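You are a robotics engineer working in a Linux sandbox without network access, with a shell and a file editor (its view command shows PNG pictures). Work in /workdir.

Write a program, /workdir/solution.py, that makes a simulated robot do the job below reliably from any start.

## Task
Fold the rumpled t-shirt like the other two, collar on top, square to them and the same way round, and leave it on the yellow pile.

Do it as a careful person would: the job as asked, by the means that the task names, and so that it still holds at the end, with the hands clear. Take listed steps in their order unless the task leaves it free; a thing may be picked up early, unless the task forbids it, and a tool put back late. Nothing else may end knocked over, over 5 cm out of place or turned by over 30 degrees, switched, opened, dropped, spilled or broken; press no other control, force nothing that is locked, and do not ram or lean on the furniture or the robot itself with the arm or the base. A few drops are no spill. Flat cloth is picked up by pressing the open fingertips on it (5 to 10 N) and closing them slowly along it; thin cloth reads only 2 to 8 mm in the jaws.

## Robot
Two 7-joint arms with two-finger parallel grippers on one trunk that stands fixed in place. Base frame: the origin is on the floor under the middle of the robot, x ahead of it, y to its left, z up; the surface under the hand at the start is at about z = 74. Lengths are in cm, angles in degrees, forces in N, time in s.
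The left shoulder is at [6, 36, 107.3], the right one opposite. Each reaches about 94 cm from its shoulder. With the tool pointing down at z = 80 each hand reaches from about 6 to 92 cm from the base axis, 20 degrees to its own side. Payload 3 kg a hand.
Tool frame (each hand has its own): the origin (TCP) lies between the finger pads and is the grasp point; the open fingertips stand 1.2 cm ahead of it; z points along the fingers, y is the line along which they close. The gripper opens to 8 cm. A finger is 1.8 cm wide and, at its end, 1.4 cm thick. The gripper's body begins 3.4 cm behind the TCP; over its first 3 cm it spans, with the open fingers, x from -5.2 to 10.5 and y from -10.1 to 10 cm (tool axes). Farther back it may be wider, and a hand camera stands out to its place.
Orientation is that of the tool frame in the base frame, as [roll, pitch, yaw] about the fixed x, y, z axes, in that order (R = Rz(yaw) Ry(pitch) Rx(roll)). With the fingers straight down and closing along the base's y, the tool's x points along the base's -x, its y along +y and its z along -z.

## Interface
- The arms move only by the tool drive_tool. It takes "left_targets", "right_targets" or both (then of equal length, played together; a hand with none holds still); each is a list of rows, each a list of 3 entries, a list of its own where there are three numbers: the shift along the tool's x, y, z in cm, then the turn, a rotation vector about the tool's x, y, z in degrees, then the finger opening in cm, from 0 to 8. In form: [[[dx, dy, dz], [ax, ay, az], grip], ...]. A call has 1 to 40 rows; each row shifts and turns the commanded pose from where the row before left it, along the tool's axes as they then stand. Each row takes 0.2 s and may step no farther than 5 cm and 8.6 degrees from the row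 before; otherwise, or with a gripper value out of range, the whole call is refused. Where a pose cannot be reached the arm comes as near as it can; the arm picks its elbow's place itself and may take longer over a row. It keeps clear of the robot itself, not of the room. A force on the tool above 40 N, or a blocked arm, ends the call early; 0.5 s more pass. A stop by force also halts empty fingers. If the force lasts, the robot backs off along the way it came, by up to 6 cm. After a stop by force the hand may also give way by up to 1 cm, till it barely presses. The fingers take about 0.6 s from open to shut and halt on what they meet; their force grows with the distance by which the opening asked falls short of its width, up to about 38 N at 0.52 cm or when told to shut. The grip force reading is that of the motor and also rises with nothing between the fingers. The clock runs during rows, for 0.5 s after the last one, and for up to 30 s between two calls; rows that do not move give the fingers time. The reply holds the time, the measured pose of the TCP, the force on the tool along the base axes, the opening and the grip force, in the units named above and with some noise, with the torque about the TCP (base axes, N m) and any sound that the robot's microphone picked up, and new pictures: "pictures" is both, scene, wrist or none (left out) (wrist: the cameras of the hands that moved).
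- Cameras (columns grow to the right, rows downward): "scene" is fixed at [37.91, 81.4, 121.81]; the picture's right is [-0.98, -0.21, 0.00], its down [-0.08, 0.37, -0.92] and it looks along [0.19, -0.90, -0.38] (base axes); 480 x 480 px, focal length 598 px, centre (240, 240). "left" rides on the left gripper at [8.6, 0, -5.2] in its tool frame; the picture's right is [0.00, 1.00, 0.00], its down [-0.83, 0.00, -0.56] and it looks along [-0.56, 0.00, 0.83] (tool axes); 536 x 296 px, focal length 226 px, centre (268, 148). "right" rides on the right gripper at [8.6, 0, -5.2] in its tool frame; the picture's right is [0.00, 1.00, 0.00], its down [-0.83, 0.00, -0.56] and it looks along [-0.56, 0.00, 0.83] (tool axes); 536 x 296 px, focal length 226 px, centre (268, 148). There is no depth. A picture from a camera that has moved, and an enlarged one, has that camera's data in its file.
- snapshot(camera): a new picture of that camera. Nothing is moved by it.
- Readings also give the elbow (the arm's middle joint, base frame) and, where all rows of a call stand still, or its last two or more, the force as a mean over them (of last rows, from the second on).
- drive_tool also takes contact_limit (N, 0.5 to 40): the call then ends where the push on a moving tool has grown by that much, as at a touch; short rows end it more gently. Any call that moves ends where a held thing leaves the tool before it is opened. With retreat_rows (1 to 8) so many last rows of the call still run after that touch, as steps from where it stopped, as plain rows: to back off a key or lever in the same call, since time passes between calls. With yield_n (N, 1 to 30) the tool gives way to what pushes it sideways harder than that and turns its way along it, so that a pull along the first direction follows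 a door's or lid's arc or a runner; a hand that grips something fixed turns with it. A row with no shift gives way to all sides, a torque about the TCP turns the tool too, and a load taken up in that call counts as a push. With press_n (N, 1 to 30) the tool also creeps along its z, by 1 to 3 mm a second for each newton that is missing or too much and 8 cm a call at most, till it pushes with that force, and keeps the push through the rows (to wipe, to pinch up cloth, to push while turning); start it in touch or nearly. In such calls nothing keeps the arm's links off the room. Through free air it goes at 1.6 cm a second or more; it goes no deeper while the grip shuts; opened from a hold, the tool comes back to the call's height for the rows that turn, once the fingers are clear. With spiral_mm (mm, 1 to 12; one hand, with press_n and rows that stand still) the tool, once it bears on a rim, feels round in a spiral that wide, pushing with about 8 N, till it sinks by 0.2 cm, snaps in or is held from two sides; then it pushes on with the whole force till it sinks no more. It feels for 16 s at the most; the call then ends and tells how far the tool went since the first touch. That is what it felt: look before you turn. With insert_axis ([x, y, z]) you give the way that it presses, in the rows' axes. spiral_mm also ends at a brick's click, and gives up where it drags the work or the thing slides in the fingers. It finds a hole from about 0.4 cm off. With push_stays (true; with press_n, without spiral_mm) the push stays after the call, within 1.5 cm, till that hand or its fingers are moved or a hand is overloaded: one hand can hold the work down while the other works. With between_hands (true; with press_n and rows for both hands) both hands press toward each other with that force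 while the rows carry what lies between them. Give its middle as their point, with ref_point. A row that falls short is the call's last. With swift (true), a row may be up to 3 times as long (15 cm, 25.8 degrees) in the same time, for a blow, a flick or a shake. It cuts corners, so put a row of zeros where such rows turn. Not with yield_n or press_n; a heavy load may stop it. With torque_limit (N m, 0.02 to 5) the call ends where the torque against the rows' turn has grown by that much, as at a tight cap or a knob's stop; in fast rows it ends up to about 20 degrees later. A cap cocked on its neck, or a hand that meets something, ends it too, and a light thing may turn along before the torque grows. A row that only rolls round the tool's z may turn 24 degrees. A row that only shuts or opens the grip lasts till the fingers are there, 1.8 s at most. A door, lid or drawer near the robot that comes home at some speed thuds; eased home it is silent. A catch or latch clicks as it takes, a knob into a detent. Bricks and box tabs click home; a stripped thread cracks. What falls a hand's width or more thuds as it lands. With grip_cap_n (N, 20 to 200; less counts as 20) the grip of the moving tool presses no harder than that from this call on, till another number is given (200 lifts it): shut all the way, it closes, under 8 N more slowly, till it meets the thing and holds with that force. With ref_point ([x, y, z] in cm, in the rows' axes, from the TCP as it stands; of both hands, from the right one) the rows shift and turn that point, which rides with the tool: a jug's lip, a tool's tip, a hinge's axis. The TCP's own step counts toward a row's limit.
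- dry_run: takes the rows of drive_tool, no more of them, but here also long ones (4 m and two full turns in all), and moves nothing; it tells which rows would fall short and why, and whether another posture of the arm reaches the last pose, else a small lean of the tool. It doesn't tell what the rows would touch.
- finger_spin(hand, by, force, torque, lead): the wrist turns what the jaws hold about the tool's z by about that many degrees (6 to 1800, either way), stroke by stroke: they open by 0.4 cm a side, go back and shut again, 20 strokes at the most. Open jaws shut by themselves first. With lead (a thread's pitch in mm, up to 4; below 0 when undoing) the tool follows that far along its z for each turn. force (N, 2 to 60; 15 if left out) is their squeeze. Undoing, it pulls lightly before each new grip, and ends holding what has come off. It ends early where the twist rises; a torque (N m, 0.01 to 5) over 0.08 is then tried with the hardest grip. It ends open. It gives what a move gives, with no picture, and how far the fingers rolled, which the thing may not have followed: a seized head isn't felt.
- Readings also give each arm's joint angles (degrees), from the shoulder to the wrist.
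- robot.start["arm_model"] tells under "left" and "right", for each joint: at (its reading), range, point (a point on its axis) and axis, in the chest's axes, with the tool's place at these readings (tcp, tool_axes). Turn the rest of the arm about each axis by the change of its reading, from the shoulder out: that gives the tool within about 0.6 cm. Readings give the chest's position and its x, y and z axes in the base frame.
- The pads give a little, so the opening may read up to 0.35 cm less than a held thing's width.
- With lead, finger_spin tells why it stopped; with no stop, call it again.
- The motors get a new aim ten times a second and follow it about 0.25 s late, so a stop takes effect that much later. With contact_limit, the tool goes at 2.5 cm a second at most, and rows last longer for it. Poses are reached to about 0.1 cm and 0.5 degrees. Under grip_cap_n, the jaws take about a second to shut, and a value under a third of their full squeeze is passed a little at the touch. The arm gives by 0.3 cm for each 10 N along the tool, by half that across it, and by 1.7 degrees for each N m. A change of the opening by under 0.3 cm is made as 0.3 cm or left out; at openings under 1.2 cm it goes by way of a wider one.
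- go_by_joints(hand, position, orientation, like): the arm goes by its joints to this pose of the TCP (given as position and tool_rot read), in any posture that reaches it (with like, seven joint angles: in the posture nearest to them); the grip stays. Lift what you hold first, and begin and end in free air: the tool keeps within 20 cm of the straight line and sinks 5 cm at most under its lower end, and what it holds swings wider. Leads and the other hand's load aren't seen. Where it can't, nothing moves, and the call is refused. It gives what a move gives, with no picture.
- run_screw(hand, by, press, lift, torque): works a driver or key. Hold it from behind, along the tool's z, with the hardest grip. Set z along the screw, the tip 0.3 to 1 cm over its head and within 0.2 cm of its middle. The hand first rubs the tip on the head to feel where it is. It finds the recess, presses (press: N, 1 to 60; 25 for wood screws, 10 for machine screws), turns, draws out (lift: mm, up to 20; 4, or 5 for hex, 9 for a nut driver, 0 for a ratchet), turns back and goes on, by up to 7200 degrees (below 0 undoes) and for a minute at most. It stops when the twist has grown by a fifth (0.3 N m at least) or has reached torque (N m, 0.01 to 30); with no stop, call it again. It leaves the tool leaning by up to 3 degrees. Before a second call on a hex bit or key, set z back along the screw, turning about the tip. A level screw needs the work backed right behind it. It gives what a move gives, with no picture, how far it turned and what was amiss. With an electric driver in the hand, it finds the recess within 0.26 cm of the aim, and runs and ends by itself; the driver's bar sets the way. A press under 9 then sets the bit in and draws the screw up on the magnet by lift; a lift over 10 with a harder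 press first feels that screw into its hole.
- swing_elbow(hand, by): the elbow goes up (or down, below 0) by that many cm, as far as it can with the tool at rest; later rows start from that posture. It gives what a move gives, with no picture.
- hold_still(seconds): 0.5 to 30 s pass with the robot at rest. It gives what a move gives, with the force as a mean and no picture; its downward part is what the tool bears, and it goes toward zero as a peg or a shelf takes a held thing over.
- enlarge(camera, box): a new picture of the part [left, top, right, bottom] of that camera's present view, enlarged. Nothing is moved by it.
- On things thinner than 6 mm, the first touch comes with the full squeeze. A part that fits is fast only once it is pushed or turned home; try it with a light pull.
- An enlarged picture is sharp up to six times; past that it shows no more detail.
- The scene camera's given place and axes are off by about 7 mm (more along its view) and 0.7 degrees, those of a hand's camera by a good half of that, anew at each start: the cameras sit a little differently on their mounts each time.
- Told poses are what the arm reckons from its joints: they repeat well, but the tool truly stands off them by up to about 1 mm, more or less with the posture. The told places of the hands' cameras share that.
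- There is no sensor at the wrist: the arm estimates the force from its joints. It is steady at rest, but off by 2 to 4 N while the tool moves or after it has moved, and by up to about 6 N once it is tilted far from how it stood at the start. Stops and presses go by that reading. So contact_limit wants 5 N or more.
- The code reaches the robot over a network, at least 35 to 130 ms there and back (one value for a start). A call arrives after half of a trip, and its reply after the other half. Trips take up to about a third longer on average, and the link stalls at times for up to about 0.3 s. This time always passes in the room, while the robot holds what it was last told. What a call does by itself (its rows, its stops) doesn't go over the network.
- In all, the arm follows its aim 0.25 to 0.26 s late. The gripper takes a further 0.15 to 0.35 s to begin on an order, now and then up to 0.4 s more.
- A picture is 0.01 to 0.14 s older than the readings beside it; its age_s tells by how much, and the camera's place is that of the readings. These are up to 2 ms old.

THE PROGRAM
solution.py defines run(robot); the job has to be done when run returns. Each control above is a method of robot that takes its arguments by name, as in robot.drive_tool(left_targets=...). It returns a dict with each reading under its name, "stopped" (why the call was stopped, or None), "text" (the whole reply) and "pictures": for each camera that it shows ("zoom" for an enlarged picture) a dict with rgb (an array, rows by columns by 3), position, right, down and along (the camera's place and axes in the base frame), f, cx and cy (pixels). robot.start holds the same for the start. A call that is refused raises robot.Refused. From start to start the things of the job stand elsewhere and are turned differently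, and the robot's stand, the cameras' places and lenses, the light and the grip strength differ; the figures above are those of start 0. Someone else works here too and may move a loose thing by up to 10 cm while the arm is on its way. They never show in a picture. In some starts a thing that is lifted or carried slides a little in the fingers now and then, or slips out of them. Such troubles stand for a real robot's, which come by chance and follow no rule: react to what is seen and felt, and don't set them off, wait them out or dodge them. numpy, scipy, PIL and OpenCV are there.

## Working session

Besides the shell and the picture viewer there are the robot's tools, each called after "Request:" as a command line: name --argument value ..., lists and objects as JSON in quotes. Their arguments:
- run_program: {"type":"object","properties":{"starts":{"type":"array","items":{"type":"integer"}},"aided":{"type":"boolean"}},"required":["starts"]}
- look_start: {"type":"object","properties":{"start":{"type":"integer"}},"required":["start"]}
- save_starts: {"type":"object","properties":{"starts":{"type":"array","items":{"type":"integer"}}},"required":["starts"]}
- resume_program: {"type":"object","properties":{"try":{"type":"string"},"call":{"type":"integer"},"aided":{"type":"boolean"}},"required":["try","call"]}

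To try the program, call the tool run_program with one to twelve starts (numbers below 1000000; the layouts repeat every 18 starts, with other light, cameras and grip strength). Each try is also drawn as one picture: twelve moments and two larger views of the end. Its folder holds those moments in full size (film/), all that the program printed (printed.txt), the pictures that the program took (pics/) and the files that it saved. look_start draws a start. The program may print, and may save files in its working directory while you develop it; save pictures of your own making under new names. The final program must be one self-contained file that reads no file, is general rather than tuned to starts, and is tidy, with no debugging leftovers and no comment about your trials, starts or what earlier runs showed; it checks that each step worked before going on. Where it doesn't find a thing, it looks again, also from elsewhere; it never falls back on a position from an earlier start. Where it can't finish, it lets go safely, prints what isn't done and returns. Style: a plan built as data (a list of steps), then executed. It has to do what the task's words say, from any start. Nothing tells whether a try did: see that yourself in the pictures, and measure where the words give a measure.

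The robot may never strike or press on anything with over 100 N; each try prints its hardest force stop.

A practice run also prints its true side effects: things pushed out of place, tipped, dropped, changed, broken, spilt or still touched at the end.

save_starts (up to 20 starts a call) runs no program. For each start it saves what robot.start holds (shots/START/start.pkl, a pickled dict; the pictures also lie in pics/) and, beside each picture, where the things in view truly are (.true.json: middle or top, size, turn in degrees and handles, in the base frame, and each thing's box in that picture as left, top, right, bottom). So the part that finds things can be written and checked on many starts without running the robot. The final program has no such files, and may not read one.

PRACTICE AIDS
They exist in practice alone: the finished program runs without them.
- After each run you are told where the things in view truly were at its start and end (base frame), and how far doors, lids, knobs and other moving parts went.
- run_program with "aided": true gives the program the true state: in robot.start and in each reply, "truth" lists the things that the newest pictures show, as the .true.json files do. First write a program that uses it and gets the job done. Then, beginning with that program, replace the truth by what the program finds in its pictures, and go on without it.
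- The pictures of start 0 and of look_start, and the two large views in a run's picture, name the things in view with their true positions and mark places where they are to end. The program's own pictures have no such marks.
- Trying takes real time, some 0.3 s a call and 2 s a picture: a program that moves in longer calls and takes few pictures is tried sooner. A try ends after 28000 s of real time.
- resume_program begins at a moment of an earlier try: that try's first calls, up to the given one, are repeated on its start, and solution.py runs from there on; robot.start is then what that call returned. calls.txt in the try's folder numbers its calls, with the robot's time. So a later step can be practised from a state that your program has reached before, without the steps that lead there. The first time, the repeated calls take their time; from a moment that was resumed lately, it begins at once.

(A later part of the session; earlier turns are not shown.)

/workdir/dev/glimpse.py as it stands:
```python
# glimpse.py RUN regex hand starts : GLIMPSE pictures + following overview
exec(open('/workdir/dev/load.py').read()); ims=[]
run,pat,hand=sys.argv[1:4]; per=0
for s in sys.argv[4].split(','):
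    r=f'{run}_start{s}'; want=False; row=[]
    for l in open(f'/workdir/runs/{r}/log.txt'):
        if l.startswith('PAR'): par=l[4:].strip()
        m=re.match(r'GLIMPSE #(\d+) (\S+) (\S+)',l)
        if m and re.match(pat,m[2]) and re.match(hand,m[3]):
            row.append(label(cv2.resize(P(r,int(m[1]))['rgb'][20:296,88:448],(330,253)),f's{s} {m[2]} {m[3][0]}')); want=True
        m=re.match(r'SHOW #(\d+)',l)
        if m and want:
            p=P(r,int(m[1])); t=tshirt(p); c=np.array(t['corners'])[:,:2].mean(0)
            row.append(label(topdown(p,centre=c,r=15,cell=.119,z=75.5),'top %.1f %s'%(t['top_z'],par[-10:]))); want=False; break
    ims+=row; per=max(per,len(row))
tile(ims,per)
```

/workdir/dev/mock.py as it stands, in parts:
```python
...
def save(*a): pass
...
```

Request:
run_program --starts '[75,93,111,87,105,82,89,81,74,85,84,88]' --aided true

```text
start 75: the program ran to its end; ended at 403 s after 274 calls; force stops 0; side effects: smock on the floor; picture: runs/036_start75/film.png
truly, at the start (base frame, cm): yellow pile top [57.1, -65.8, 78.0], turned -65.0 degrees; yellow t-shirt middle [67.7, -5.4, 76.2], its own corners (two of the hem, then the upper outer ends) [[72.1, -2.0, 74.3], [67.4, -6.1, 74.2], [63.2, -0.1, 74.1], [74.5, -15.7, 74.1]], the middle of its top edge [64.0, -9.8, 74.2], 22% lying open; yellow pile middle [56.9, -66.5, 77.1], turned -63.0 degrees; folded yellow t-shirt middle [57.5, -66.0, 75.0], turned -66.0 degrees
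truly, at the end (base frame, cm): yellow pile top [57.1, -65.8, 78.0], turned -65.0 degrees; yellow t-shirt middle [59.1, 55.2, 1.1], its own corners (two of the hem, then the upper outer ends) [[57.1, 71.4, 1.1], [76.9, 62.5, 1.4], [68.5, 57.6, 0.1], [36.5, 51.6, 0.1]], the middle of its top edge [57.8, 42.0, 0.4], 49% lying open
Could not lay it flat, face down: the shirt offers no good hold.
Could not spread the shirt: the left hand does not hold the shirt.
Could not lay it flat, face down: the shirt is not in view.
Could not find the shirt and the pile: the shirt and the pile were not both seen.
Could not find the shirt and the pile: the shirt and the pile were not both seen.
Could not find the shirt and the pile: the shirt and the pile were not both seen.
Could not find the shirt and the pile: the shirt and the pile were not both seen.
Could not find the shirt and the pile: the shirt and the pile were not both seen.
Could not find the shirt and the pile: the shirt and the pile were not both seen.
Not done: find the shirt and the pile; spread the shirt; lay it flat, face down; fold one side in; check that fold; fold the other side in; check the width; fold it in half; check the size; have the pile within reach; lay the shirt on the pile; check how it lies; have the pile in its place.

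start 93: the program ran to its end; ended at 215 s after 173 calls; force stops 0; side effects: smock on the floor; picture: runs/036_start93/film.png
truly, at the start (base frame, cm): yellow pile top [57.1, -65.8, 78.0], turned -65.0 degrees; yellow t-shirt middle [67.7, -5.4, 76.2], its own corners (two of the hem, then the upper outer ends) [[72.1, -2.0, 74.3], [67.4, -6.1, 74.2], [63.2, -0.1, 74.1], [74.5, -15.7, 74.1]], the middle of its top edge [64.0, -9.8, 74.2], 22% lying open; yellow pile middle [56.9, -66.5, 77.1], turned -63.0 degrees
truly, at the end (base frame, cm): yellow pile top [57.1, -65.8, 78.0], turned -65.0 degrees; yellow t-shirt middle [55.4, 56.4, 0.6], its own corners (two of the hem, then the upper outer ends) [[54.3, 37.8, 2.6], [64.8, 33.2, 0.2], [78.4, 65.5, 0.4], [38.7, 70.5, 1.3]], the middle of its top edge [56.1, 73.5, 0.2], 72% lying open
Could not lay it flat, face down: the shirt is not in view.
Could not find the shirt and the pile: the shirt and the pile were not both seen.
Could not find the shirt and the pile: the shirt and the pile were not both seen.
Could not find the shirt and the pile: the shirt and the pile were not both seen.
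Could not find the shirt and the pile: the shirt and the pile were not both seen.
Could not find the shirt and the pile: the shirt and the pile were not both seen.
Could not find the shirt and the pile: the shirt and the pile were not both seen.
Could not find the shirt and the pile: the shirt and the pile were not both seen.
Could not find the shirt and the pile: the shirt and the pile were not both seen.
Not done: find the shirt and the pile; spread the shirt; lay it flat, face down; fold one side in; check that fold; fold the other side in; check the width; fold it in half; check the size; have the pile within reach; lay the shirt on the pile; check how it lies; have the pile in its place.

start 111: the program ran to its end; ended at 530 s after 293 calls; force stops 0; side effects: none; picture: runs/036_start111/film.png
truly, at the start (base frame, cm): yellow pile top [57.1, -65.8, 78.0], turned -65.0 degrees; yellow t-shirt middle [67.7, -5.4, 76.2], its own corners (two of the hem, then the upper outer ends) [[72.1, -2.0, 74.3], [67.4, -6.1, 74.2], [63.2, -0.1, 74.1], [74.5, -15.7, 74.1]], the middle of its top edge [64.0, -9.8, 74.2], 22% lying open; yellow pile middle [56.9, -66.5, 77.1], turned -63.0 degrees; folded yellow t-shirt middle [57.5, -66.0, 75.0], turned -66.0 degrees
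truly, at the end (base frame, cm): yellow pile top [58.0, -65.2, 78.0], turned -63.0 degrees; yellow t-shirt middle [56.8, -67.1, 79.8], its own corners (two of the hem, then the upper outer ends) [[57.9, -62.6, 78.5], [64.1, -66.7, 78.5], [59.2, -62.9, 80.5], [61.9, -61.7, 78.9]], the middle of its top edge [69.0, -61.5, 77.4], 31% lying open
Could not lay it flat, face down: a move did not arrive: stopped in row 14 (right hand): the held thing left the tool; the commanded pose is now the measured one.
Could not lay it flat, face down: the shirt offers no good hold.
Could not check how it lies: test.
time

start 87: the program ran to its end; ended at 439 s after 249 calls; force stops 0; side effects: none; picture: runs/036_start87/film.png
truly, at the start (base frame, cm): yellow pile top [66.1, -33.3, 78.0], turned -99.0 degrees; yellow t-shirt middle [81.4, 20.4, 76.2], its own corners (two of the hem, then the upper outer ends) [[86.7, 22.1, 74.3], [80.9, 19.9, 74.2], [78.9, 27.0, 74.1], [84.2, 8.5, 74.1]], the middle of its top edge [76.4, 17.6, 74.2], 22% lying open; yellow pile middle [65.5, -33.6, 77.1], turned -98.0 degrees; folded yellow t-shirt middle [66.5, -34.0, 75.0], turned -100.0 degrees
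truly, at the end (base frame, cm): yellow pile top [66.1, -32.0, 78.0], turned -98.0 degrees; yellow t-shirt middle [71.3, 6.5, 74.4], its own corners (two of the hem, then the upper outer ends) [[48.1, 21.5, 74.2], [50.7, -9.4, 75.1], [85.4, -16.7, 74.7], [77.7, 30.4, 75.7]], the middle of its top edge [79.6, 4.4, 74.6], 83% lying open; yellow pile middle [65.5, -32.4, 77.1], turned -97.0 degrees; folded yellow t-shirt middle [66.5, -33.3, 75.0], turned -100.0 degrees
Could not check how it lies: the shirt does not lie square on the pile.
Could not lay it flat, face down: time.
time

start 105: the program ran to its end; ended at 267 s after 154 calls; force stops 0; side effects: none; picture: runs/036_start105/film.png
truly, at the start (base frame, cm): yellow pile top [66.1, -33.2, 78.0], turned -99.0 degrees; yellow t-shirt middle [81.4, 20.5, 76.2], its own corners (two of the hem, then the upper outer ends) [[86.7, 22.1, 74.3], [80.9, 20.0, 74.2], [78.9, 27.1, 74.1], [84.2, 8.5, 74.1]], the middle of its top edge [76.3, 17.6, 74.2], 22% lying open; yellow pile middle [65.5, -33.6, 77.1], turned -98.0 degrees; folded yellow t-shirt middle [66.5, -34.0, 75.0], turned -100.0 degrees
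truly, at the end (base frame, cm): yellow t-shirt middle [62.5, -31.8, 79.8], its own corners (two of the hem, then the upper outer ends) [[70.2, -26.0, 78.6], [65.8, -37.7, 78.3], [66.5, -32.1, 81.1], [66.8, -32.6, 79.1]], the middle of its top edge [74.9, -32.9, 78.3], 30% lying open; yellow pile middle [65.5, -33.6, 77.1], turned -98.0 degrees; folded yellow t-shirt middle [66.5, -34.0, 75.0], turned -100.0 degrees
The shirt lies folded on the pile.

start 82: the program ran to its end; ended at 441 s after 259 calls; force stops 0; side effects: none; picture: runs/036_start82/film.png
truly, at the start (base frame, cm): yellow pile top [58.1, -43.2, 78.0], turned -87.0 degrees; yellow t-shirt middle [67.7, 16.2, 76.2], its own corners (two of the hem, then the upper outer ends) [[73.3, 16.4, 74.3], [67.1, 15.8, 74.2], [67.0, 23.2, 74.1], [67.4, 3.9, 74.2]], the middle of its top edge [62.1, 14.7, 74.2], 22% lying open; yellow pile middle [57.6, -43.7, 77.1], turned -86.0 degrees; folded yellow t-shirt middle [58.8, -43.0, 75.0], turned -89.0 degrees
truly, at the end (base frame, cm): yellow pile top [58.1, -43.2, 78.0], turned -87.0 degrees; yellow t-shirt middle [58.5, -1.3, 74.6], its own corners (two of the hem, then the upper outer ends) [[63.3, 6.0, 74.2], [67.1, 24.4, 74.8], [43.0, 10.0, 74.1], [66.2, -25.9, 74.3]], the middle of its top edge [45.8, -14.5, 74.2], 73% lying open; yellow pile middle [57.6, -43.7, 77.1], turned -86.0 degrees; folded yellow t-shirt middle [58.8, -43.0, 75.0], turned -89.0 degrees
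Could not check how it lies: the collar of the shirt does not show on top.
Could not spread the shirt: a move did not arrive: stopped in row 9 (right hand): the held thing left the tool; the commanded pose is now the measured one.
time

start 89: the program ran to its end; ended at 443 s after 277 calls; force stops 0; side effects: none; picture: runs/036_start89/film.png
truly, at the start (base frame, cm): yellow pile top [67.6, -30.7, 78.0], turned -87.0 degrees; yellow t-shirt middle [76.8, 22.7, 76.2], its own corners (two of the hem, then the upper outer ends) [[82.1, 24.4, 74.3], [76.4, 22.1, 74.2], [74.3, 29.2, 74.1], [79.9, 10.7, 74.2]], the middle of its top edge [71.9, 19.7, 74.2], 22% lying open; yellow pile middle [67.2, -31.2, 77.1], turned -86.0 degrees; folded yellow t-shirt middle [68.4, -30.6, 75.0], turned -89.0 degrees
truly, at the end (base frame, cm): yellow pile top [67.6, -30.7, 78.0], turned -87.0 degrees; yellow t-shirt middle [73.6, 9.8, 74.5], its own corners (two of the hem, then the upper outer ends) [[51.7, 23.1, 74.2], [53.3, -8.5, 74.9], [79.7, -11.7, 74.5], [83.8, 34.4, 74.1]], the middle of its top edge [79.5, 13.6, 74.6], 79% lying open; yellow pile middle [67.2, -31.2, 77.1], turned -86.0 degrees; folded yellow t-shirt middle [68.4, -30.6, 75.0], turned -89.0 degrees
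Could not fold the other side in: the edge of the shirt is not where it was.
Could not fold the other side in: the edge of the shirt is not where it was.
Could not fold the other side in: the edge of the shirt is not where it was.
Could not fold the other side in: the edge of the shirt is not where it was.
Could not check the width: the sides are not folded straight.
Could not lay it flat, face down: time.
time

start 81: the program ran to its end; ended at 446 s after 255 calls; force stops 0; side effects: none; picture: runs/036_start81/film.png
truly, at the start (base frame, cm): yellow pile top [66.2, -30.8, 78.0], turned -87.0 degrees; yellow t-shirt middle [76.0, 33.2, 76.2], its own corners (two of the hem, then the upper outer ends) [[81.3, 34.8, 74.3], [75.5, 32.7, 74.2], [73.6, 39.8, 74.1], [78.7, 21.2, 74.2]], the middle of its top edge [70.9, 30.3, 74.2], 22% lying open; yellow pile middle [65.7, -31.3, 77.1], turned -85.0 degrees; folded yellow t-shirt middle [66.9, -30.6, 75.0], turned -88.0 degrees
truly, at the end (base frame, cm): yellow pile top [66.2, -30.8, 78.0], turned -87.0 degrees; yellow t-shirt middle [67.5, 7.0, 74.6], its own corners (two of the hem, then the upper outer ends) [[59.0, 11.1, 75.2], [79.1, 31.2, 74.9], [48.7, 18.5, 74.3], [77.2, -18.6, 75.3]], the middle of its top edge [56.0, -5.8, 74.2], 65% lying open; yellow pile middle [65.7, -31.3, 77.1], turned -85.0 degrees; folded yellow t-shirt middle [66.9, -30.6, 75.0], turned -88.0 degrees
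Could not lay it flat, face down: the shirt offers no good hold.
Could not check how it lies: the shirt does not lie square on the pile.
time

start 74: the program ran to its end; ended at 301 s after 185 calls; force stops 0; side effects: none; picture: runs/036_start74/film.png
truly, at the start (base frame, cm): yellow pile top [64.2, -37.7, 78.0], turned -59.0 degrees; yellow t-shirt middle [70.8, 23.4, 76.2], its own corners (two of the hem, then the upper outer ends) [[75.8, 25.9, 74.3], [70.4, 22.9, 74.2], [67.3, 29.5, 74.1], [75.6, 12.1, 74.2]], the middle of its top edge [66.3, 19.8, 74.2], 22% lying open; yellow pile middle [64.0, -38.3, 77.1], turned -57.0 degrees; folded yellow t-shirt middle [64.5, -37.8, 75.0], turned -60.0 degrees
truly, at the end (base frame, cm): yellow pile top [64.2, -37.7, 78.0], turned -59.0 degrees; yellow t-shirt middle [62.5, 3.7, 74.6], its own corners (two of the hem, then the upper outer ends) [[54.3, 7.6, 74.6], [71.5, 29.1, 75.4], [43.1, 15.2, 74.4], [72.2, -21.2, 74.7]], the middle of its top edge [51.4, -9.6, 74.2], 63% lying open; yellow pile middle [64.0, -38.3, 77.1], turned -57.0 degrees; folded yellow t-shirt middle [64.5, -37.8, 75.0], turned -60.0 degrees
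Could not check how it lies: test.
time

start 85: the program ran to its end; ended at 506 s after 304 calls; force stops 0; side effects: none; picture: runs/036_start85/film.png
truly, at the start (base frame, cm): yellow pile top [55.9, -35.1, 78.0], turned -87.0 degrees; yellow t-shirt middle [73.8, 32.0, 76.2], its own corners (two of the hem, then the upper outer ends) [[78.5, 35.0, 74.3], [73.5, 31.4, 74.2], [69.7, 37.7, 74.1], [79.7, 21.2, 74.2]], the middle of its top edge [69.7, 27.9, 74.2], 22% lying open; yellow pile middle [55.4, -35.6, 77.1], turned -86.0 degrees; folded yellow t-shirt middle [56.6, -34.9, 75.0], turned -88.0 degrees
truly, at the end (base frame, cm): yellow pile top [55.9, -35.1, 78.0], turned -87.0 degrees; yellow t-shirt middle [60.6, 2.1, 74.8], its own corners (two of the hem, then the upper outer ends) [[83.0, 5.4, 74.7], [82.9, -3.7, 74.9], [47.2, -0.8, 75.5], [46.9, 4.8, 75.1]], the middle of its top edge [41.2, 3.3, 74.2], 55% lying open; folded yellow t-shirt middle [56.6, -34.9, 75.0], turned -88.0 degrees; yellow pile middle [55.4, -35.6, 77.1], turned -86.0 degrees
Could not check how it lies: the collar of the shirt does not show on top.
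Could not fold it in half: the shirt lies out of reach.
time

start 84: the program ran to its end; ended at 274 s after 179 calls; force stops 0; side effects: none; picture: runs/036_start84/film.png
truly, at the start (base frame, cm): yellow pile top [51.6, -31.2, 78.0], turned -84.0 degrees; yellow t-shirt middle [71.5, 33.3, 76.2], its own corners (two of the hem, then the upper outer ends) [[76.1, 36.4, 74.3], [71.1, 32.7, 74.2], [67.3, 39.0, 74.1], [77.5, 22.6, 74.2]], the middle of its top edge [67.4, 29.2, 74.2], 22% lying open; yellow pile middle [51.1, -31.8, 77.1], turned -83.0 degrees; folded yellow t-shirt middle [52.3, -30.8, 75.0], turned -86.0 degrees
truly, at the end (base frame, cm): yellow pile top [51.6, -31.2, 78.0], turned -84.0 degrees; yellow t-shirt middle [47.1, 7.6, 75.3], its own corners (two of the hem, then the upper outer ends) [[36.7, 10.8, 75.6], [39.2, 3.4, 75.9], [42.6, 9.9, 74.8], [42.8, 9.1, 75.4]], the middle of its top edge [35.1, 6.9, 74.2], 29% lying open; yellow pile middle [51.1, -31.8, 77.1], turned -83.0 degrees; folded yellow t-shirt middle [52.3, -30.8, 75.0], turned -86.0 degrees
Could not check the size: a move did not arrive: out of reach.
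Could not check the size: a move did not arrive: out of reach.
Could not check the size: a move did not arrive: out of reach.
Could not check the size: a move did not arrive: out of reach.
Could not check the size: a move did not arrive: out of reach.
Could not check the size: a move did not arrive: out of reach.
Could not check the size: a move did not arrive: out of reach.
Could not check the size: a move did not arrive: out of reach.
Could not check the size: a move did not arrive: out of reach.
Not done: check the size; have the pile within reach; lay the shirt on the pile; check how it lies; have the pile in its place.

start 88: the program ran to its end; ended at 302 s after 184 calls; force stops 0; side effects: none; picture: runs/036_start88/film.png
truly, at the start (base frame, cm): yellow pile top [48.7, -40.0, 78.0], turned -68.0 degrees; yellow t-shirt middle [64.3, 25.7, 76.2], its own corners (two of the hem, then the upper outer ends) [[69.8, 26.6, 74.3], [63.8, 25.3, 74.2], [62.8, 32.6, 74.1], [65.5, 13.5, 74.2]], the middle of its top edge [58.9, 23.6, 74.2], 22% lying open; yellow pile middle [48.4, -40.6, 77.1], turned -67.0 degrees; folded yellow t-shirt middle [49.2, -39.9, 75.0], turned -70.0 degrees
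truly, at the end (base frame, cm): yellow pile top [48.7, -40.0, 78.0], turned -68.0 degrees; yellow t-shirt middle [58.0, 1.2, 74.7], its own corners (two of the hem, then the upper outer ends) [[47.6, 5.6, 74.8], [67.9, 25.5, 75.9], [42.9, 13.4, 74.5], [66.4, -24.8, 75.5]], the middle of its top edge [47.0, -11.4, 74.2], 60% lying open; yellow pile middle [48.4, -40.6, 77.1], turned -67.0 degrees; folded yellow t-shirt middle [49.2, -39.9, 75.0], turned -70.0 degrees
Could not check how it lies: test.
time
```

```bash
cd /workdir && grep -h -E '^survey' runs/036_start{75,93,111}/log.txt | cut -c1-200; echo; grep -v TRUE runs/036_start93/log.txt | sed -n '1,75p' | cut -c1-230
```

```text
survey 35.20 -97.90 8.70 [ 56.7 -66.2] 26.57 [21.5 18. ] [66.3 -6.6] bench [ 75.2 -15.5]
survey 35.20 -97.90 8.70 [ 56.7 -66.3] 26.16 [21.5 18. ] [ 62.  -16.3] bench [ 75.2 -15.7]
survey 35.20 -97.90 8.70 [ 56.7 -66.3] 26.57 [21.5 18. ] [ 50.7 -15.4] bench [ 75.2 -15.7]
survey 35.60 -96.70 8.70 [ 57.1 -66.7] 26.57 [21.9 18.4] [66.8 -6.8] bench [ 75.6 -15.3]
survey 35.60 -97.50 9.10 [ 57.5 -66.4] 26.57 [22.2 18.6] [67.2 -6.7] bench [ 75.6 -15.3]
survey 35.60 -97.50 9.10 [ 57.5 -66.4] 26.57 [22.2 18.6] [ 48.4 -11.8] bench [ 75.6 -15.4]
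survey 35.60 -97.50 9.10 [ 57.4 -66.5] 29.74 [22.3 18.4] [ 57.4 -66.5] bench [ 75.6 -15. ]

PAR {'until': 420, 'lean': 20, 'lean2': 20, 'reject': False}
STEP find the shirt and the pile #0 0.00
PILE #5
collar 1.0 [4.4 0. ]
pile [ 57.1 -66.7] 26.57 [21.9 18.4] [4.4 0. ]
survey 35.60 -96.70 8.70 [ 57.1 -66.7] 26.57 [21.9 18.4] [66.8 -6.8] bench [ 75.6 -15.3]
STEP spread the shirt #5 4.50
SHOW #7 pick
   touch #9 t 12.00 l [62.87, -2.72, 76.95] Fz2.2 w3.61 g0.2 r [60.87, -51.36, 94.88] Fz1.0 w8.0 g0.0
   hold #10 t 14.90 l [62.86, -2.67, 78.2] Fz-0.1 w0.76 g18.2 r [60.89, -51.36, 94.88] Fz0.4 w8.0 g0.1
   hold #12 t 18.60 l [45.92, -2.15, 126.96] Fz-1.1 w0.71 g17.0 r [44.53, -46.24, 97.97] Fz2.4 w8.0 g0.0
length 30.25
   hold #14 t 22.60 l [48.95, 20.43, 80.71] Fz-1.1 w0.69 g17.3 r [48.5, -16.38, 94.09] Fz1.3 w8.0 g0.0
LOW #15
   touch #17 t 25.50 l [48.93, 20.41, 80.72] Fz-0.5 w0.69 g16.9 r [45.7, -7.82, 75.57] Fz4.2 w3.59 g0.1
   hold #18 t 29.20 l [48.95, 20.43, 80.71] Fz-0.5 w0.69 g17.5 r [45.69, -7.67, 76.82] Fz-0.6 w0.55 g23.3
   hold #22 t 35.60 l [44.67, 29.67, 98.02] Fz-0.8 w7.98 g0.0 r [46.11, -14.4, 126.99] Fz-0.7 w0.55 g23.2
length 44.25
   hold #24 t 38.50 l [48.47, -0.33, 93.91] Fz-0.9 w7.98 g0.1 r [48.66, -37.28, 94.82] Fz0.1 w0.55 g23.5
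LOW #25
   touch #27 t 41.40 l [53.85, -3.2, 75.65] Fz1.2 w3.54 g0.1 r [48.73, -37.29, 94.79] Fz0.7 w0.55 g23.8
   hold #28 t 43.80 l [53.76, -3.17, 76.81] Fz-1.0 w0.39 g27.3 r [48.75, -37.3, 94.77] Fz0.4 w0.55 g23.6
   hold #32 t 50.00 l [45.82, -2.31, 127.0] Fz-1.5 w0.39 g26.7 r [44.63, -46.33, 97.93] Fz-0.5 w8.0 g0.1
length 51.00
   hold #34 t 53.40 l [48.72, 20.59, 101.55] Fz0.5 w0.39 g26.6 r [48.49, -16.45, 94.1] Fz1.2 w8.0 g0.1
LOW #35
   touch #37 t 57.40 l [48.67, 20.52, 101.58] Fz1.0 w0.39 g27.4 r [55.38, -10.67, 75.47] Fz2.6 w3.56 g0.0
   hold #38 t 59.80 l [48.69, 20.54, 101.56] Fz1.1 w0.39 g26.4 r [55.23, -10.74, 76.75] Fz0.1 w0.41 g27.3
   hold #39 t 62.80 l [40.1, 5.57, 109.14] Fz-0.7 w0.39 g26.7 r [40.08, -43.88, 109.09] Fz-0.1 w0.41 g26.6
   hold #40 t 66.50 l [71.41, 5.48, 76.68] Fz-0.3 w0.39 g26.7 r [71.47, -43.34, 76.75] Fz0.4 w0.41 g26.8
STEP lay it flat, face down #42 68.80
SHOW #44 71.30
hem fill 0.83
shape hem None None up None
fit 0.94 crease -53.30 6.55 angle 142.69
lay [1. 0.] {'left': array([ 35. , -16.9]), 'right': array([30.8, 22.3])} {'left': array([67.8,  1.7]), 'right': array([ 47.4, -32. ])} {'left': -127.31236680215102, 'right': 52.687633197848996} turn -31.20 to [ 40.6 -15.3] 0
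   touch #47 t 77.60 l [67.73, 1.7, 75.65] Fz0.3 w3.54 g0.0 r [47.13, -31.64, 75.54] Fz1.8 w3.61 g0.4
   hold #48 t 80.00 l [67.75, 1.73, 76.75] Fz-0.5 w0.35 g27.0 r [47.09, -31.69, 76.74] Fz-0.7 w0.32 g22.8
   !! #50 ['right hand out of reach, approached as far as the arm can: row 1']
   hold #50 t 84.10 l [32.48, 2.93, 112.63] Fz0.6 w0.35 g26.8 r [32.49, -39.07, 108.47] Fz1.6 w0.32 g22.9
   hold #51 t 87.30 l [74.13, 2.97, 77.04] Fz0.4 w0.35 g26.9 r [69.97, -39.19, 76.91] Fz0.8 w0.32 g23.2
SHOW #55 92.40
hem fill 1.01
print 0.00
shape hem [ 42.2 -16.7] 0 up False
fit 0.62 crease 92.11 8.83 angle 92.48
lay [-1.  0.] {'left': array([ 1.4, 13.6]), 'right': array([  1. , -14.2])} {'left': array([43.6, -3.1]), 'right': array([ 43.2, -30.9])} {'left': -90.00000000000001, 'right': 90.0} turn -0.82 to [53.6 -8. ] 90
PEEK #57 left
PEEK #58 right
edge shift [array([-1.1, -0.6]), array([-0.7,  0.7])]
   touch #61 t 100.00 l [42.19, -3.58, 75.58] Fz0.5 w4.0 g0.1 r [42.08, -30.18, 75.49] Fz2.8 w4.0 g0.0
   hold #62 t 102.90 l [44.19, -3.6, 76.87] Fz-0.9 w0.35 g27.0 r [43.99, -30.21, 76.76] Fz-1.2 w0.37 g27.2
   !! #64 ['left hand out of reach, approached as far as the arm can: row 1']
   !! #65 ['right hand out of reach, approached as far as the arm can: row 1']
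   hold #65 t 108.30 l [68.27, -12.86, 118.58] Fz-1.2 w0.32 g27.2 r [38.78, -12.92, 118.76] Fz-0.6 w0.35 g27.5
   hold #66 t 111.90 l [68.6, 31.47, 76.63] Fz-0.2 w0.32 g27.2 r [38.61, 31.21, 76.51] Fz-0.2 w0.37 g26.9
SETBACK #71 Undone('the shirt is not in view')
STEP find the shirt and the pile #74 124.90
SETBACK #86 Setback('the shirt and the pile were not both seen')
STEP find the shirt and the pile #89 142.30
SETBACK #98 Setback('the shirt and the pile were not both seen')
STEP find the shirt and the pile #101 152.20
SETBACK #110 Setback('the shirt and the pile were not both seen')
STEP find the shirt and the pile #113 163.00
SETBACK #122 Setback('the shirt and the pile were not both seen')
STEP find the shirt and the pile #125 171.70
SETBACK #134 Setback('the shirt and the pile were not both seen')
STEP find the shirt and the pile #137 182.50
SETBACK #146 Setback('the shirt and the pile were not both seen')
STEP find the shirt and the pile #149 193.40
SETBACK #158 Setback('the shirt and the pile were not both seen')
STEP find the shirt and the pile #161 204.00
SETBACK #170 Setback('the shirt and the pile were not both seen')
```

```bash
cd /workdir && grep -h -E 'PAR|SHOW.*end|hang|returned' runs/036_*/log.txt | sed 's/array//g' | cut -c1-220; python3 dev/insp.py 036
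```

```text
PAR {'until': 420, 'lean': 20, 'lean2': 20, 'reject': False}
PEEK #144 hang 10.07 3.00
SHOW #153 end faults [-0.1 -0.4 -1.7 -0.  -2.2 -1.  -3.3 -0. ] [([3.5, 1.2]), ([3.4, 0.6])] [4.6 0. ]
PAR {'until': 420, 'lean': 20, 'lean2': 0, 'reject': True}
PEEK #260 hang 10.64 0.00
SHOW #271 end faults [-1.9 -1.1 -2.6 -1.2 -0.8 -0.8 -1.8 -1.2] [([ 6.4, -1.2]), ([ 6.2, -1.5])] [4.4 0. ]
PAR {'until': 420, 'lean': 20, 'lean2': 20, 'reject': True}
PEEK #135 hang 10.72 0.00
SHOW #144 end faults [-1.4 -1.2 -2.5 -1.3 -1.3 -1.1 -2.4 -1.4] [([5.2, 0.6]), None] [4.6 0. ]
PAR {'until': 420, 'lean': 20, 'lean2': 20, 'reject': True}
PAR {'until': 420, 'lean': 30, 'lean2': 20, 'reject': False}
PEEK #206 hang 10.75 0.00
SHOW #215 end faults [ 0.2  0.1 -2.8 -1.6 -1.4 -0.6 -3.8 -1.4] [([ 5.5, -0.6]), ([ 5.6, -0.6])] [4.7 0.2]
PAR {'until': 420, 'lean': 30, 'lean2': 20, 'reject': False}
PEEK #150 hang 9.82 2.00
SHOW #160 end faults [-0.3  0.  -2.8 -1.  -0.4 -0.6 -2.2 -1. ] [([ 5.3, -0.4]), ([ 4.3, -2.5])] [4.4 0.2]
PAR {'until': 420, 'lean': 30, 'lean2': 0, 'reject': False}
PAR {'until': 420, 'lean': 30, 'lean2': 0, 'reject': False}
PEEK #164 hang 10.77 0.00
SHOW #173 end faults [-1.2 -0.6 -3.  -1.  -1.1 -0.9 -2.6 -1. ] [([5.6, 1.2]), ([5.3, 0.2])] [4.6 0.2]
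PAR {'until': 420, 'lean': 30, 'lean2': 20, 'reject': False}
PEEK #150 hang 10.17 2.00
SHOW #159 end faults [-0.5 -0.8 -1.6 -0.3 -0.3  0.3 -2.5 -0.2] [([1.6, 0.9]), ([1.6, 1.2])] [4.6 0.2]
PAR {'until': 420, 'lean': 30, 'lean2': 0, 'reject': True}
PEEK #133 hang 10.68 0.00
SHOW #142 end faults [-1.7 -1.2 -2.  -1.  -0.9 -0.8 -1.6 -0.9] [([ 5.3, -1.2]), ([ 5.6, -0.9])] [4.6 0. ]
PAR {'until': 420, 'lean': 20, 'lean2': 20, 'reject': False}
PAR {'until': 420, 'lean': 20, 'lean2': 20, 'reject': False}
036_start74  | side max 0.8 med 0.7 end max 1.1 med 0.8 | side max 0.9 med 0.8 end max 0.9 med 0.6 neck [10.6  1.5]
036_start81  | side max 2.4 med 1.0 end max 0.7 med 0.6 | side max 0.8 med 0.1 end max 0.9 med 0.9 neck [11.3 -1.7]
036_start82  | side max 1.9 med 0.6 end max 1.3 med 1.1 | side max 1.8 med 1.1 end max 1.3 med 0.3 neck [11.1 -1.9]
036_start85  | side max 1.0 med 0.3 end max 1.4 med 1.0 | side max 1.2 med 0.8 end max 1.3 med 1.2 neck [10.3 -0.3]
036_start87  | side max 1.7 med 1.2 end max 2.1 med 1.7 | side max 1.9 med 0.3 end max 2.1 med 2.0 neck [8.1 2.1]
036_start88  | side max 0.5 med 0.4 end max 1.5 med 1.1 | side max 1.3 med 0.8 end max 1.4 med 1.1 neck [11.7 -0.1]
036_start105  | side max 2.1 med 1.3 end max 2.2 med 1.7 | side max -0.0 med -0.3 end max 2.2 med 1.9 neck [10.1  1.6]
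036_start111  | side max 0.3 med 0.1 end max 1.1 med -0.2 | side max 1.4 med 0.9 end max 1.2 med 0.6 neck [11.4 -1.1]
```

View /workdir/view/m.png

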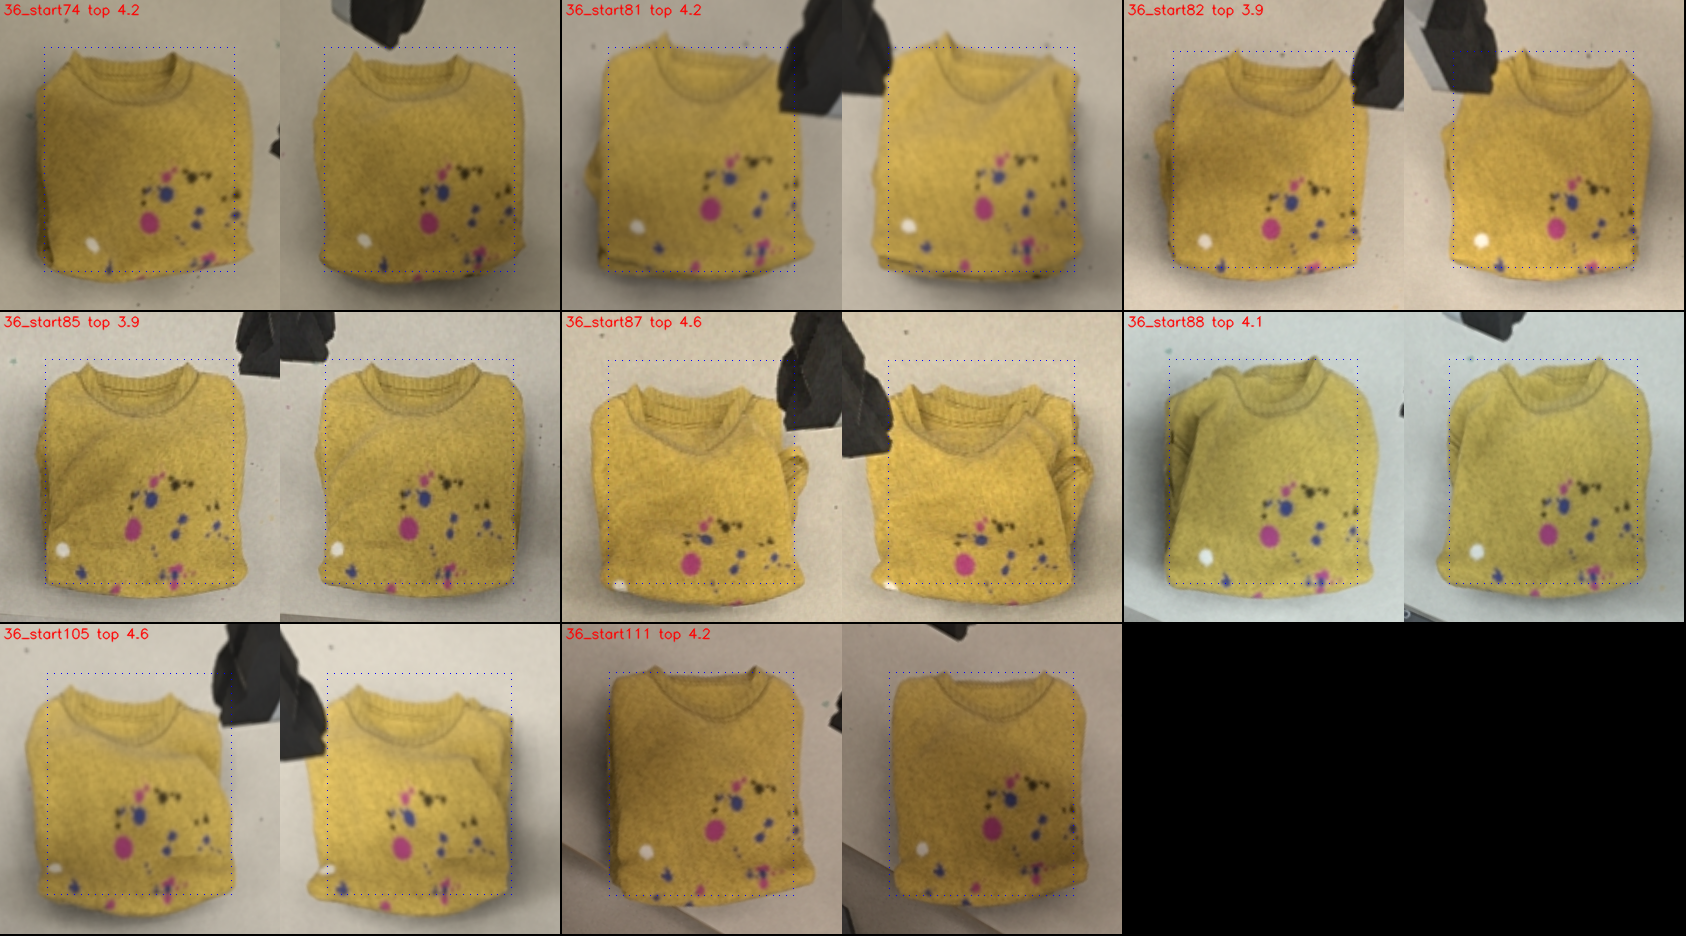

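```bash
cd /workdir && sed -i 's/par\[-10:\]/par[15:26]/' dev/glimpse.py && python3 dev/glimpse.py 036 half left 74,105,111,81,82,85,87,88 && python3 - <<'E'
from PIL import Image
im=Image.open('/workdir/view/m.png'); w,h=im.size; o=Image.new('RGB',(2*w-160,h//2)); o.paste(im.crop((0,0,w,h//2)),(0,0)); o.paste(im.crop((0,h//2,w,h)),(w-80,0)); o.save('/workdir/view/m.png')
E
grep -v TRUE runs/036_start84/log.txt | sed -n '/STEP fold it in half/,$p' | head -32 | cut -c1-250
```

```text
STEP fold it in half #103 180.10
PEEK #105 left
PEEK #106 right
edge shift [array([0.6, 0. ]), array([0.8, 0.6])]
   touch #109 t 187.70 l [78.51, 15.04, 75.71] Fz2.9 w4.38 g0.1 r [79.42, 0.36, 75.83] Fz-0.4 w4.39 g0.1
   hold #110 t 190.30 l [76.28, 14.91, 76.96] Fz-0.4 w0.33 g22.1 r [77.17, 0.34, 77.04] Fz-2.8 w0.24 g14.1
   hold #111 t 195.20 l [41.8, 13.73, 77.88] Fz-0.5 w0.33 g22.1 r [42.19, -0.95, 77.94] Fz0.2 w0.24 g13.7
GLIMPSE #113 half1 left
GLIMPSE #115 half2 left
   !! #116 ['right hand out of reach, approached as far as the arm can: row 1 (row 1: joint 6 at its end (1 is at the shoulder); short by 2.4 cm and 0.0 degrees)']
STEP check the size #116 201.40
   !! #117 ['left hand out of reach, approached as far as the arm can: row 3 (row 3: joint 5, 6 at its end (1 is at the shoulder); short by 5.2 cm and 10.0 degrees)']
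   !! #118 ['left hand out of reach, approached as far as the arm can: row 1 (row 1: joint 5, 6 at its end (1 is at the shoulder); short by 1.9 cm and 6.0 degrees)']
   !! #120 ['left hand out of reach, approached as far as the arm can: row 1 (row 1: joint 5, 6 at its end (1 is at the shoulder); short by 1.9 cm and 6.0 degrees)']
SETBACK #120 Setback('a move did not arrive: out of reach')
   !! #121 ['left hand out of reach, approached as far as the arm can: row 1 (row 1: joint 5, 6 at its end (1 is at the shoulder); short by 0.4 cm and 0.0 degrees)']
STEP check the size #123 214.60
   !! #124 ['left hand out of reach, approached as far as the arm can: row 1 (row 1: joint 5, 6 at its end (1 is at the shoulder); short by 5.7 cm and 10.0 degrees)']
   !! #125 ['left hand out of reach, approached as far as the arm can: row 1 (row 1: joint 5, 6 at its end (1 is at the shoulder); short by 1.9 cm and 6.0 degrees)']
   !! #127 ['left hand out of reach, approached as far as the arm can: row 1 (row 1: joint 5, 6 at its end (1 is at the shoulder); short by 1.9 cm and 6.0 degrees)']
SETBACK #127 Setback('a move did not arrive: out of reach')
   !! #128 ['left hand out of reach, approached as far as the arm can: row 1 (row 1: joint 5, 6 at its end (1 is at the shoulder); short by 0.4 cm and 0.0 degrees)']
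STEP check the size #130 221.80
   !! #131 ['left hand out of reach, approached as far as the arm can: row 1 (row 1: joint 5, 6 at its end (1 is at the shoulder); short by 5.6 cm and 10.0 degrees)']
   !! #132 ['left hand out of reach, approached as far as the arm can: row 1 (row 1: joint 5, 6 at its end (1 is at the shoulder); short by 1.9 cm and 6.0 degrees)']
   !! #134 ['left hand out of reach, approached as far as the arm can: row 1 (row 1: joint 5, 6 at its end (1 is at the shoulder); short by 1.9 cm and 6.0 degrees)']
SETBACK #134 Setback('a move did not arrive: out of reach')
   !! #135 ['left hand out of reach, approached as far as the arm can: row 1 (row 1: joint 5, 6 at its end (1 is at the shoulder); short by 0.4 cm and 0.0 degrees)']
STEP check the size #137 229.00
   !! #138 ['left hand out of reach, approached as far as the arm can: row 1 (row 1: joint 5, 6 at its end (1 is at the shoulder); short by 5.6 cm and 11.0 degrees)']
   !! #139 ['left hand out of reach, approached as far as the arm can: row 1 (row 1: joint 5, 6 at its end (1 is at the shoulder); short by 2.0 cm and 7.0 degrees)']
   !! #141 ['left hand out of reach, approached as far as the arm can: row 1 (row 1: joint 5, 6 at its end (1 is at the shoulder); short by 2.0 cm and 7.0 degrees)']
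```

View /workdir/view/m.png

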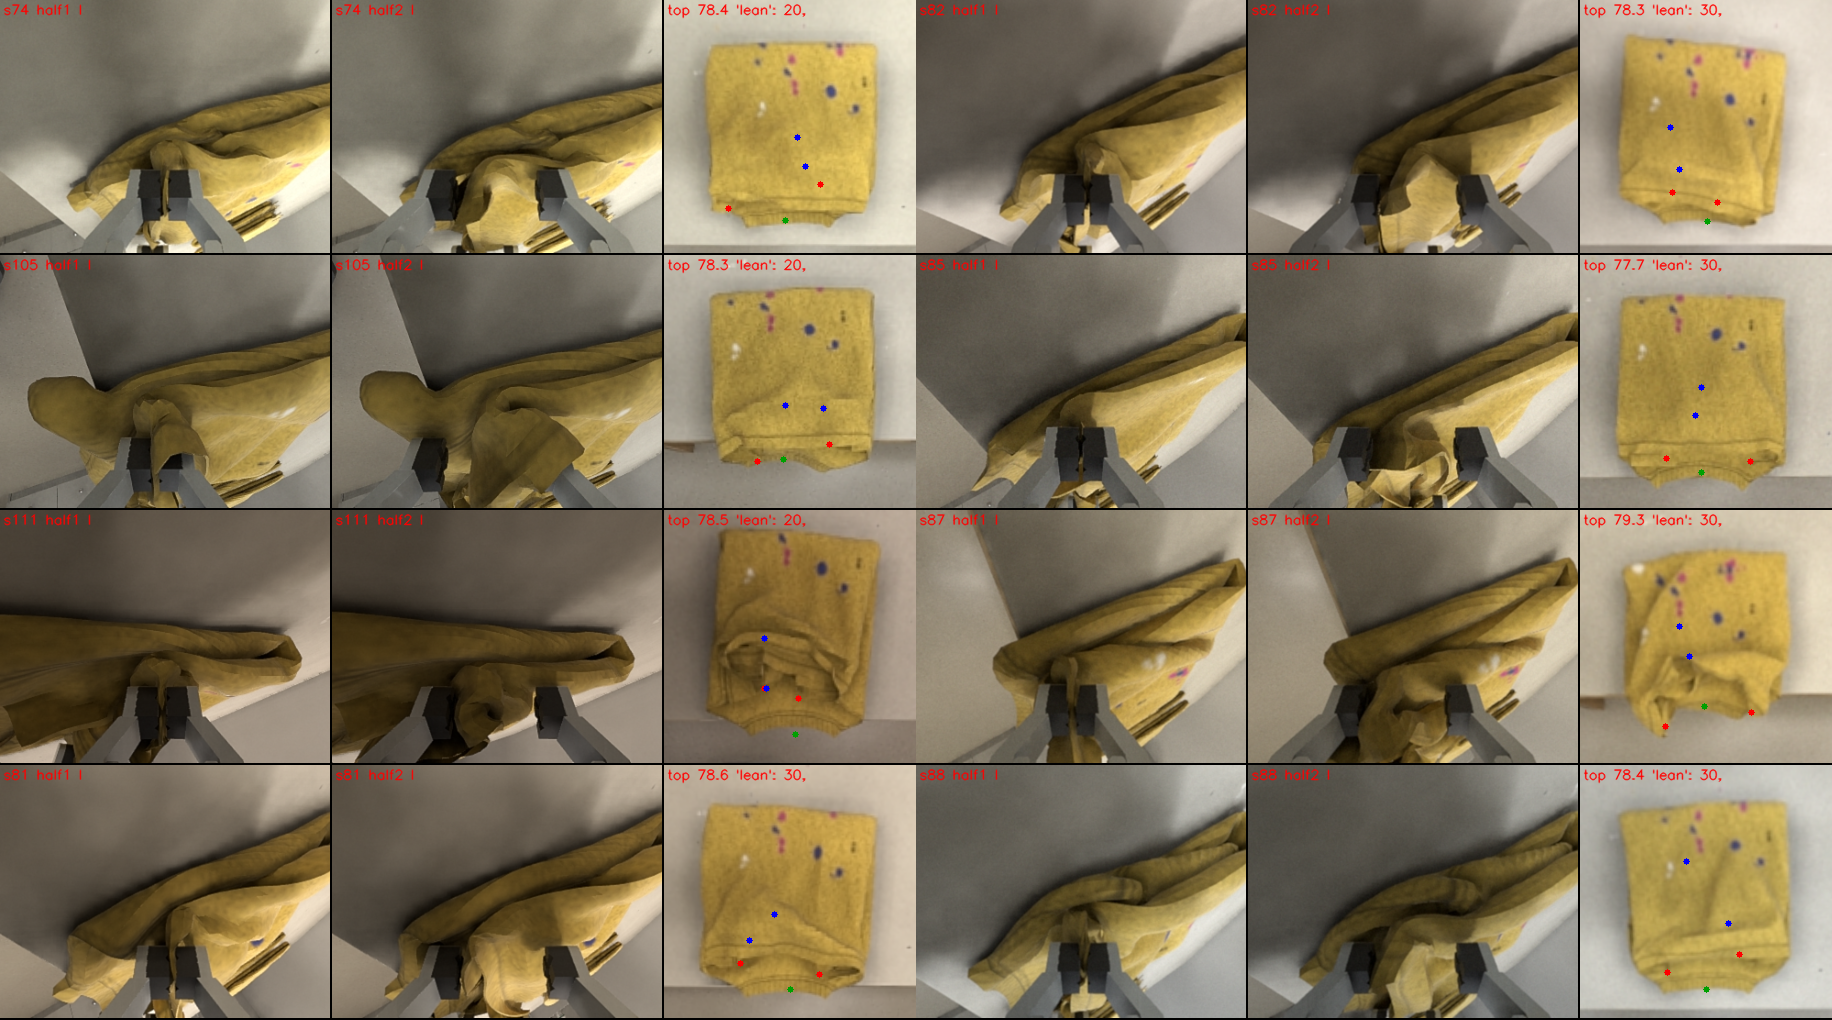

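```bash
cd /workdir && grep -v TRUE runs/036_start89/log.txt | sed -n '/ready?/,/STEP check the width/p' | grep -v 'hold #\|touch' | head -60 | cut -c1-200; echo ======; grep -v TRUE runs/036_start85/log.txt | tail -42 | grep -E 'ready|measure|edge shift|SETB|PEEK|STEP' | cut -c1-200; grep 'ready' runs/036_start85/log.txt | cut -c1-200; echo =====;  grep -v TRUE runs/036_start75/log.txt | grep -E '^lay|SETB|length|STEP|!!' | cut -c1-260 | head -40
```

```text
ready? [ 0.5 -0.8] 2.65 tips [ 5.3 -4.6] neck [array([40.8, -1.5])] short [-0.05618208108008105, -0.05661608609965185]
STEP fold one side in #92 148.90
fold side 1 [ 82.3 -12.1] [ 51.5 -15.7]
PEEK #95 left
edge shift [array([ 0. , -0.1])]
PEEK #101 right
edge shift [array([-0.1,  2.4])]
STEP check that fold #111 183.10
SHOW #113 186.10
first fold [-0.4  0.1  0.6  0.9  1.3  1.4  1.3  1.1  1.   0.9  0.7] other side -14.42
STEP fold the other side in #113 186.10
fold side -1 [83.  17.7] [52.1 23.5]
PEEK #116 right
edge shift [array([ 0. , -0.1])]
PEEK #122 left
SETBACK #122 Setback('the edge of the shirt is not where it was')
STEP check that fold #127 209.30
SHOW #130 215.30
first fold [-0.4  0.1  0.6  0.9  1.3  1.4  1.3  1.4  1.1  1.1  0.7] other side -14.42
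STEP fold the other side in #130 215.30
fold side -1 [83.  17.7] [53.1 16.5]
PEEK #133 right
edge shift [array([ 0., -0.])]
PEEK #139 left
SETBACK #139 Setback('the edge of the shirt is not where it was')
STEP check that fold #144 233.60
SHOW #146 237.20
first fold [-0.6 -0.1  0.6  0.8  1.3  1.4  1.3  1.4  1.2  1.1  0.7] other side -14.44
STEP fold the other side in #146 237.20
fold side -1 [82.4 18.1] [49.1 15.1]
PEEK #149 right
edge shift [array([-0. ,  0.4])]
PEEK #155 left
SETBACK #155 Setback('the edge of the shirt is not where it was')
STEP check that fold #160 255.30
SHOW #164 265.10
first fold [-0.7 -0.1  0.4  0.8  1.3  1.4  1.3  1.4  1.2  1.1  0.9] other side -14.44
STEP fold the other side in #164 265.10
fold side -1 [82.2 18.3] [59.1 14.5]
PEEK #167 right
edge shift [array([-0. ,  0.1])]
PEEK #173 left
SETBACK #173 Setback('the edge of the shirt is not where it was')
STEP check that fold #178 285.40
SHOW #180 289.50
first fold [-0.8 -0.1  0.4  0.8  1.3  1.4  1.3  1.4  1.2  1.1  0.9] other side -14.65
STEP fold the other side in #180 289.50
fold side -1 [81.2 18.1] [50.5 12.7]
PEEK #183 right
edge shift [array([ 0. , -0.1])]
PEEK #189 left
edge shift [array([ 0.2, -2.1])]
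STEP check the width #199 320.30
======
ready? [-0.7 -1.4] -2.66 tips [ 4.5 -6.2] neck [array([41.1,  0.1])] short [-0.02686006595153856, -0.2648610310542807]
STEP fold one side in #254 430.60
PEEK #257 left
edge shift [array([-0. , -0.1])]
PEEK #263 right
edge shift [array([-0. , -0.8])]
STEP check that fold #273 460.40
STEP fold the other side in #275 462.70
PEEK #278 right
edge shift [array([ 0., -0.])]
PEEK #284 left
edge shift [array([-0. , -0.3])]
STEP check the width #294 494.20
measure -2.25 [43.4 19.5] width 19.21 sides [-0.2 -0.1] [0.6 0.1]
STEP fold it in half #296 497.40
PEEK #298 left
PEEK #299 right
edge shift [array([0.5, 2. ]), array([ 1. , -0.2])]
SETBACK #299 Undone('the shirt lies out of reach')
STEP find the shirt and the pile #304 505.90
ready? [-1.8 -1.7] 0.01 tips [ 6.  -4.7] neck [array([41.5,  0.1])] short [-0.25575717535119225, -0.2767452808170816]
ready? [-0.7 -1.4] -2.66 tips [ 4.5 -6.2] neck [array([41.1,  0.1])] short [-0.02686006595153856, -0.2648610310542807]
=====
STEP find the shirt and the pile #0 0.00
STEP spread the shirt #7 9.30
length 30.25
length 45.00
length 48.50
STEP lay it flat, face down #45 73.70
SETBACK #48 Undone('the shirt offers no good hold')
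STEP find the shirt and the pile #51 82.50
STEP spread the shirt #57 90.90
length 47.00
length 47.75
length 48.00
SETBACK #91 Setback('the left hand does not hold the shirt')
STEP find the shirt and the pile #97 158.20
STEP spread the shirt #105 172.90
length 32.25
length 34.25
length 44.00
length 42.75
length 49.75
STEP lay it flat, face down #167 274.70
lay [1. 0.] {'left': array([ 30.8, -22.3]), 'right': array([37.2, 13.4])} {'left': array([44.4, -8.1]), 'right': array([ 63.8, -38.8])} {'left': -47.55095716465928, 'right': 132.44904283534072} turn 32.29 to [ 40.2 -15.7] 0
   !! #176 ['right hand out of reach, approached as far as the arm can: row 1']
lay [-1.  0.] {'left': array([ 0.5, 13.7]), 'right': array([  1.4, -13.2])} {'left': array([41.8, -0.4]), 'right': array([ 44.6, -27.1])} {'left': -86.0, 'right': 94.0} turn 5.94 to [53.2 -8. ] 90
   !! #192 ['right hand out of reach, approached as far as the arm can: row 1']
SETBACK #197 Undone('the shirt is not in view')
STEP find the shirt and the pile #200 334.70
SETBACK #209 Setback('the shirt and the pile were not both seen')
STEP find the shirt and the pile #212 346.70
SETBACK #223 Setback('the shirt and the pile were not both seen')
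STEP find the shirt and the pile #226 359.40
SETBACK #235 Setback('the shirt and the pile were not both seen')
STEP find the shirt and the pile #238 370.00
SETBACK #247 Setback('the shirt and the pile were not both seen')
STEP find the shirt and the pile #250 381.20
SETBACK #259 Setback('the shirt and the pile were not both seen')
STEP find the shirt and the pile #262 391.50
SETBACK #271 Setback('the shirt and the pile were not both seen')
```

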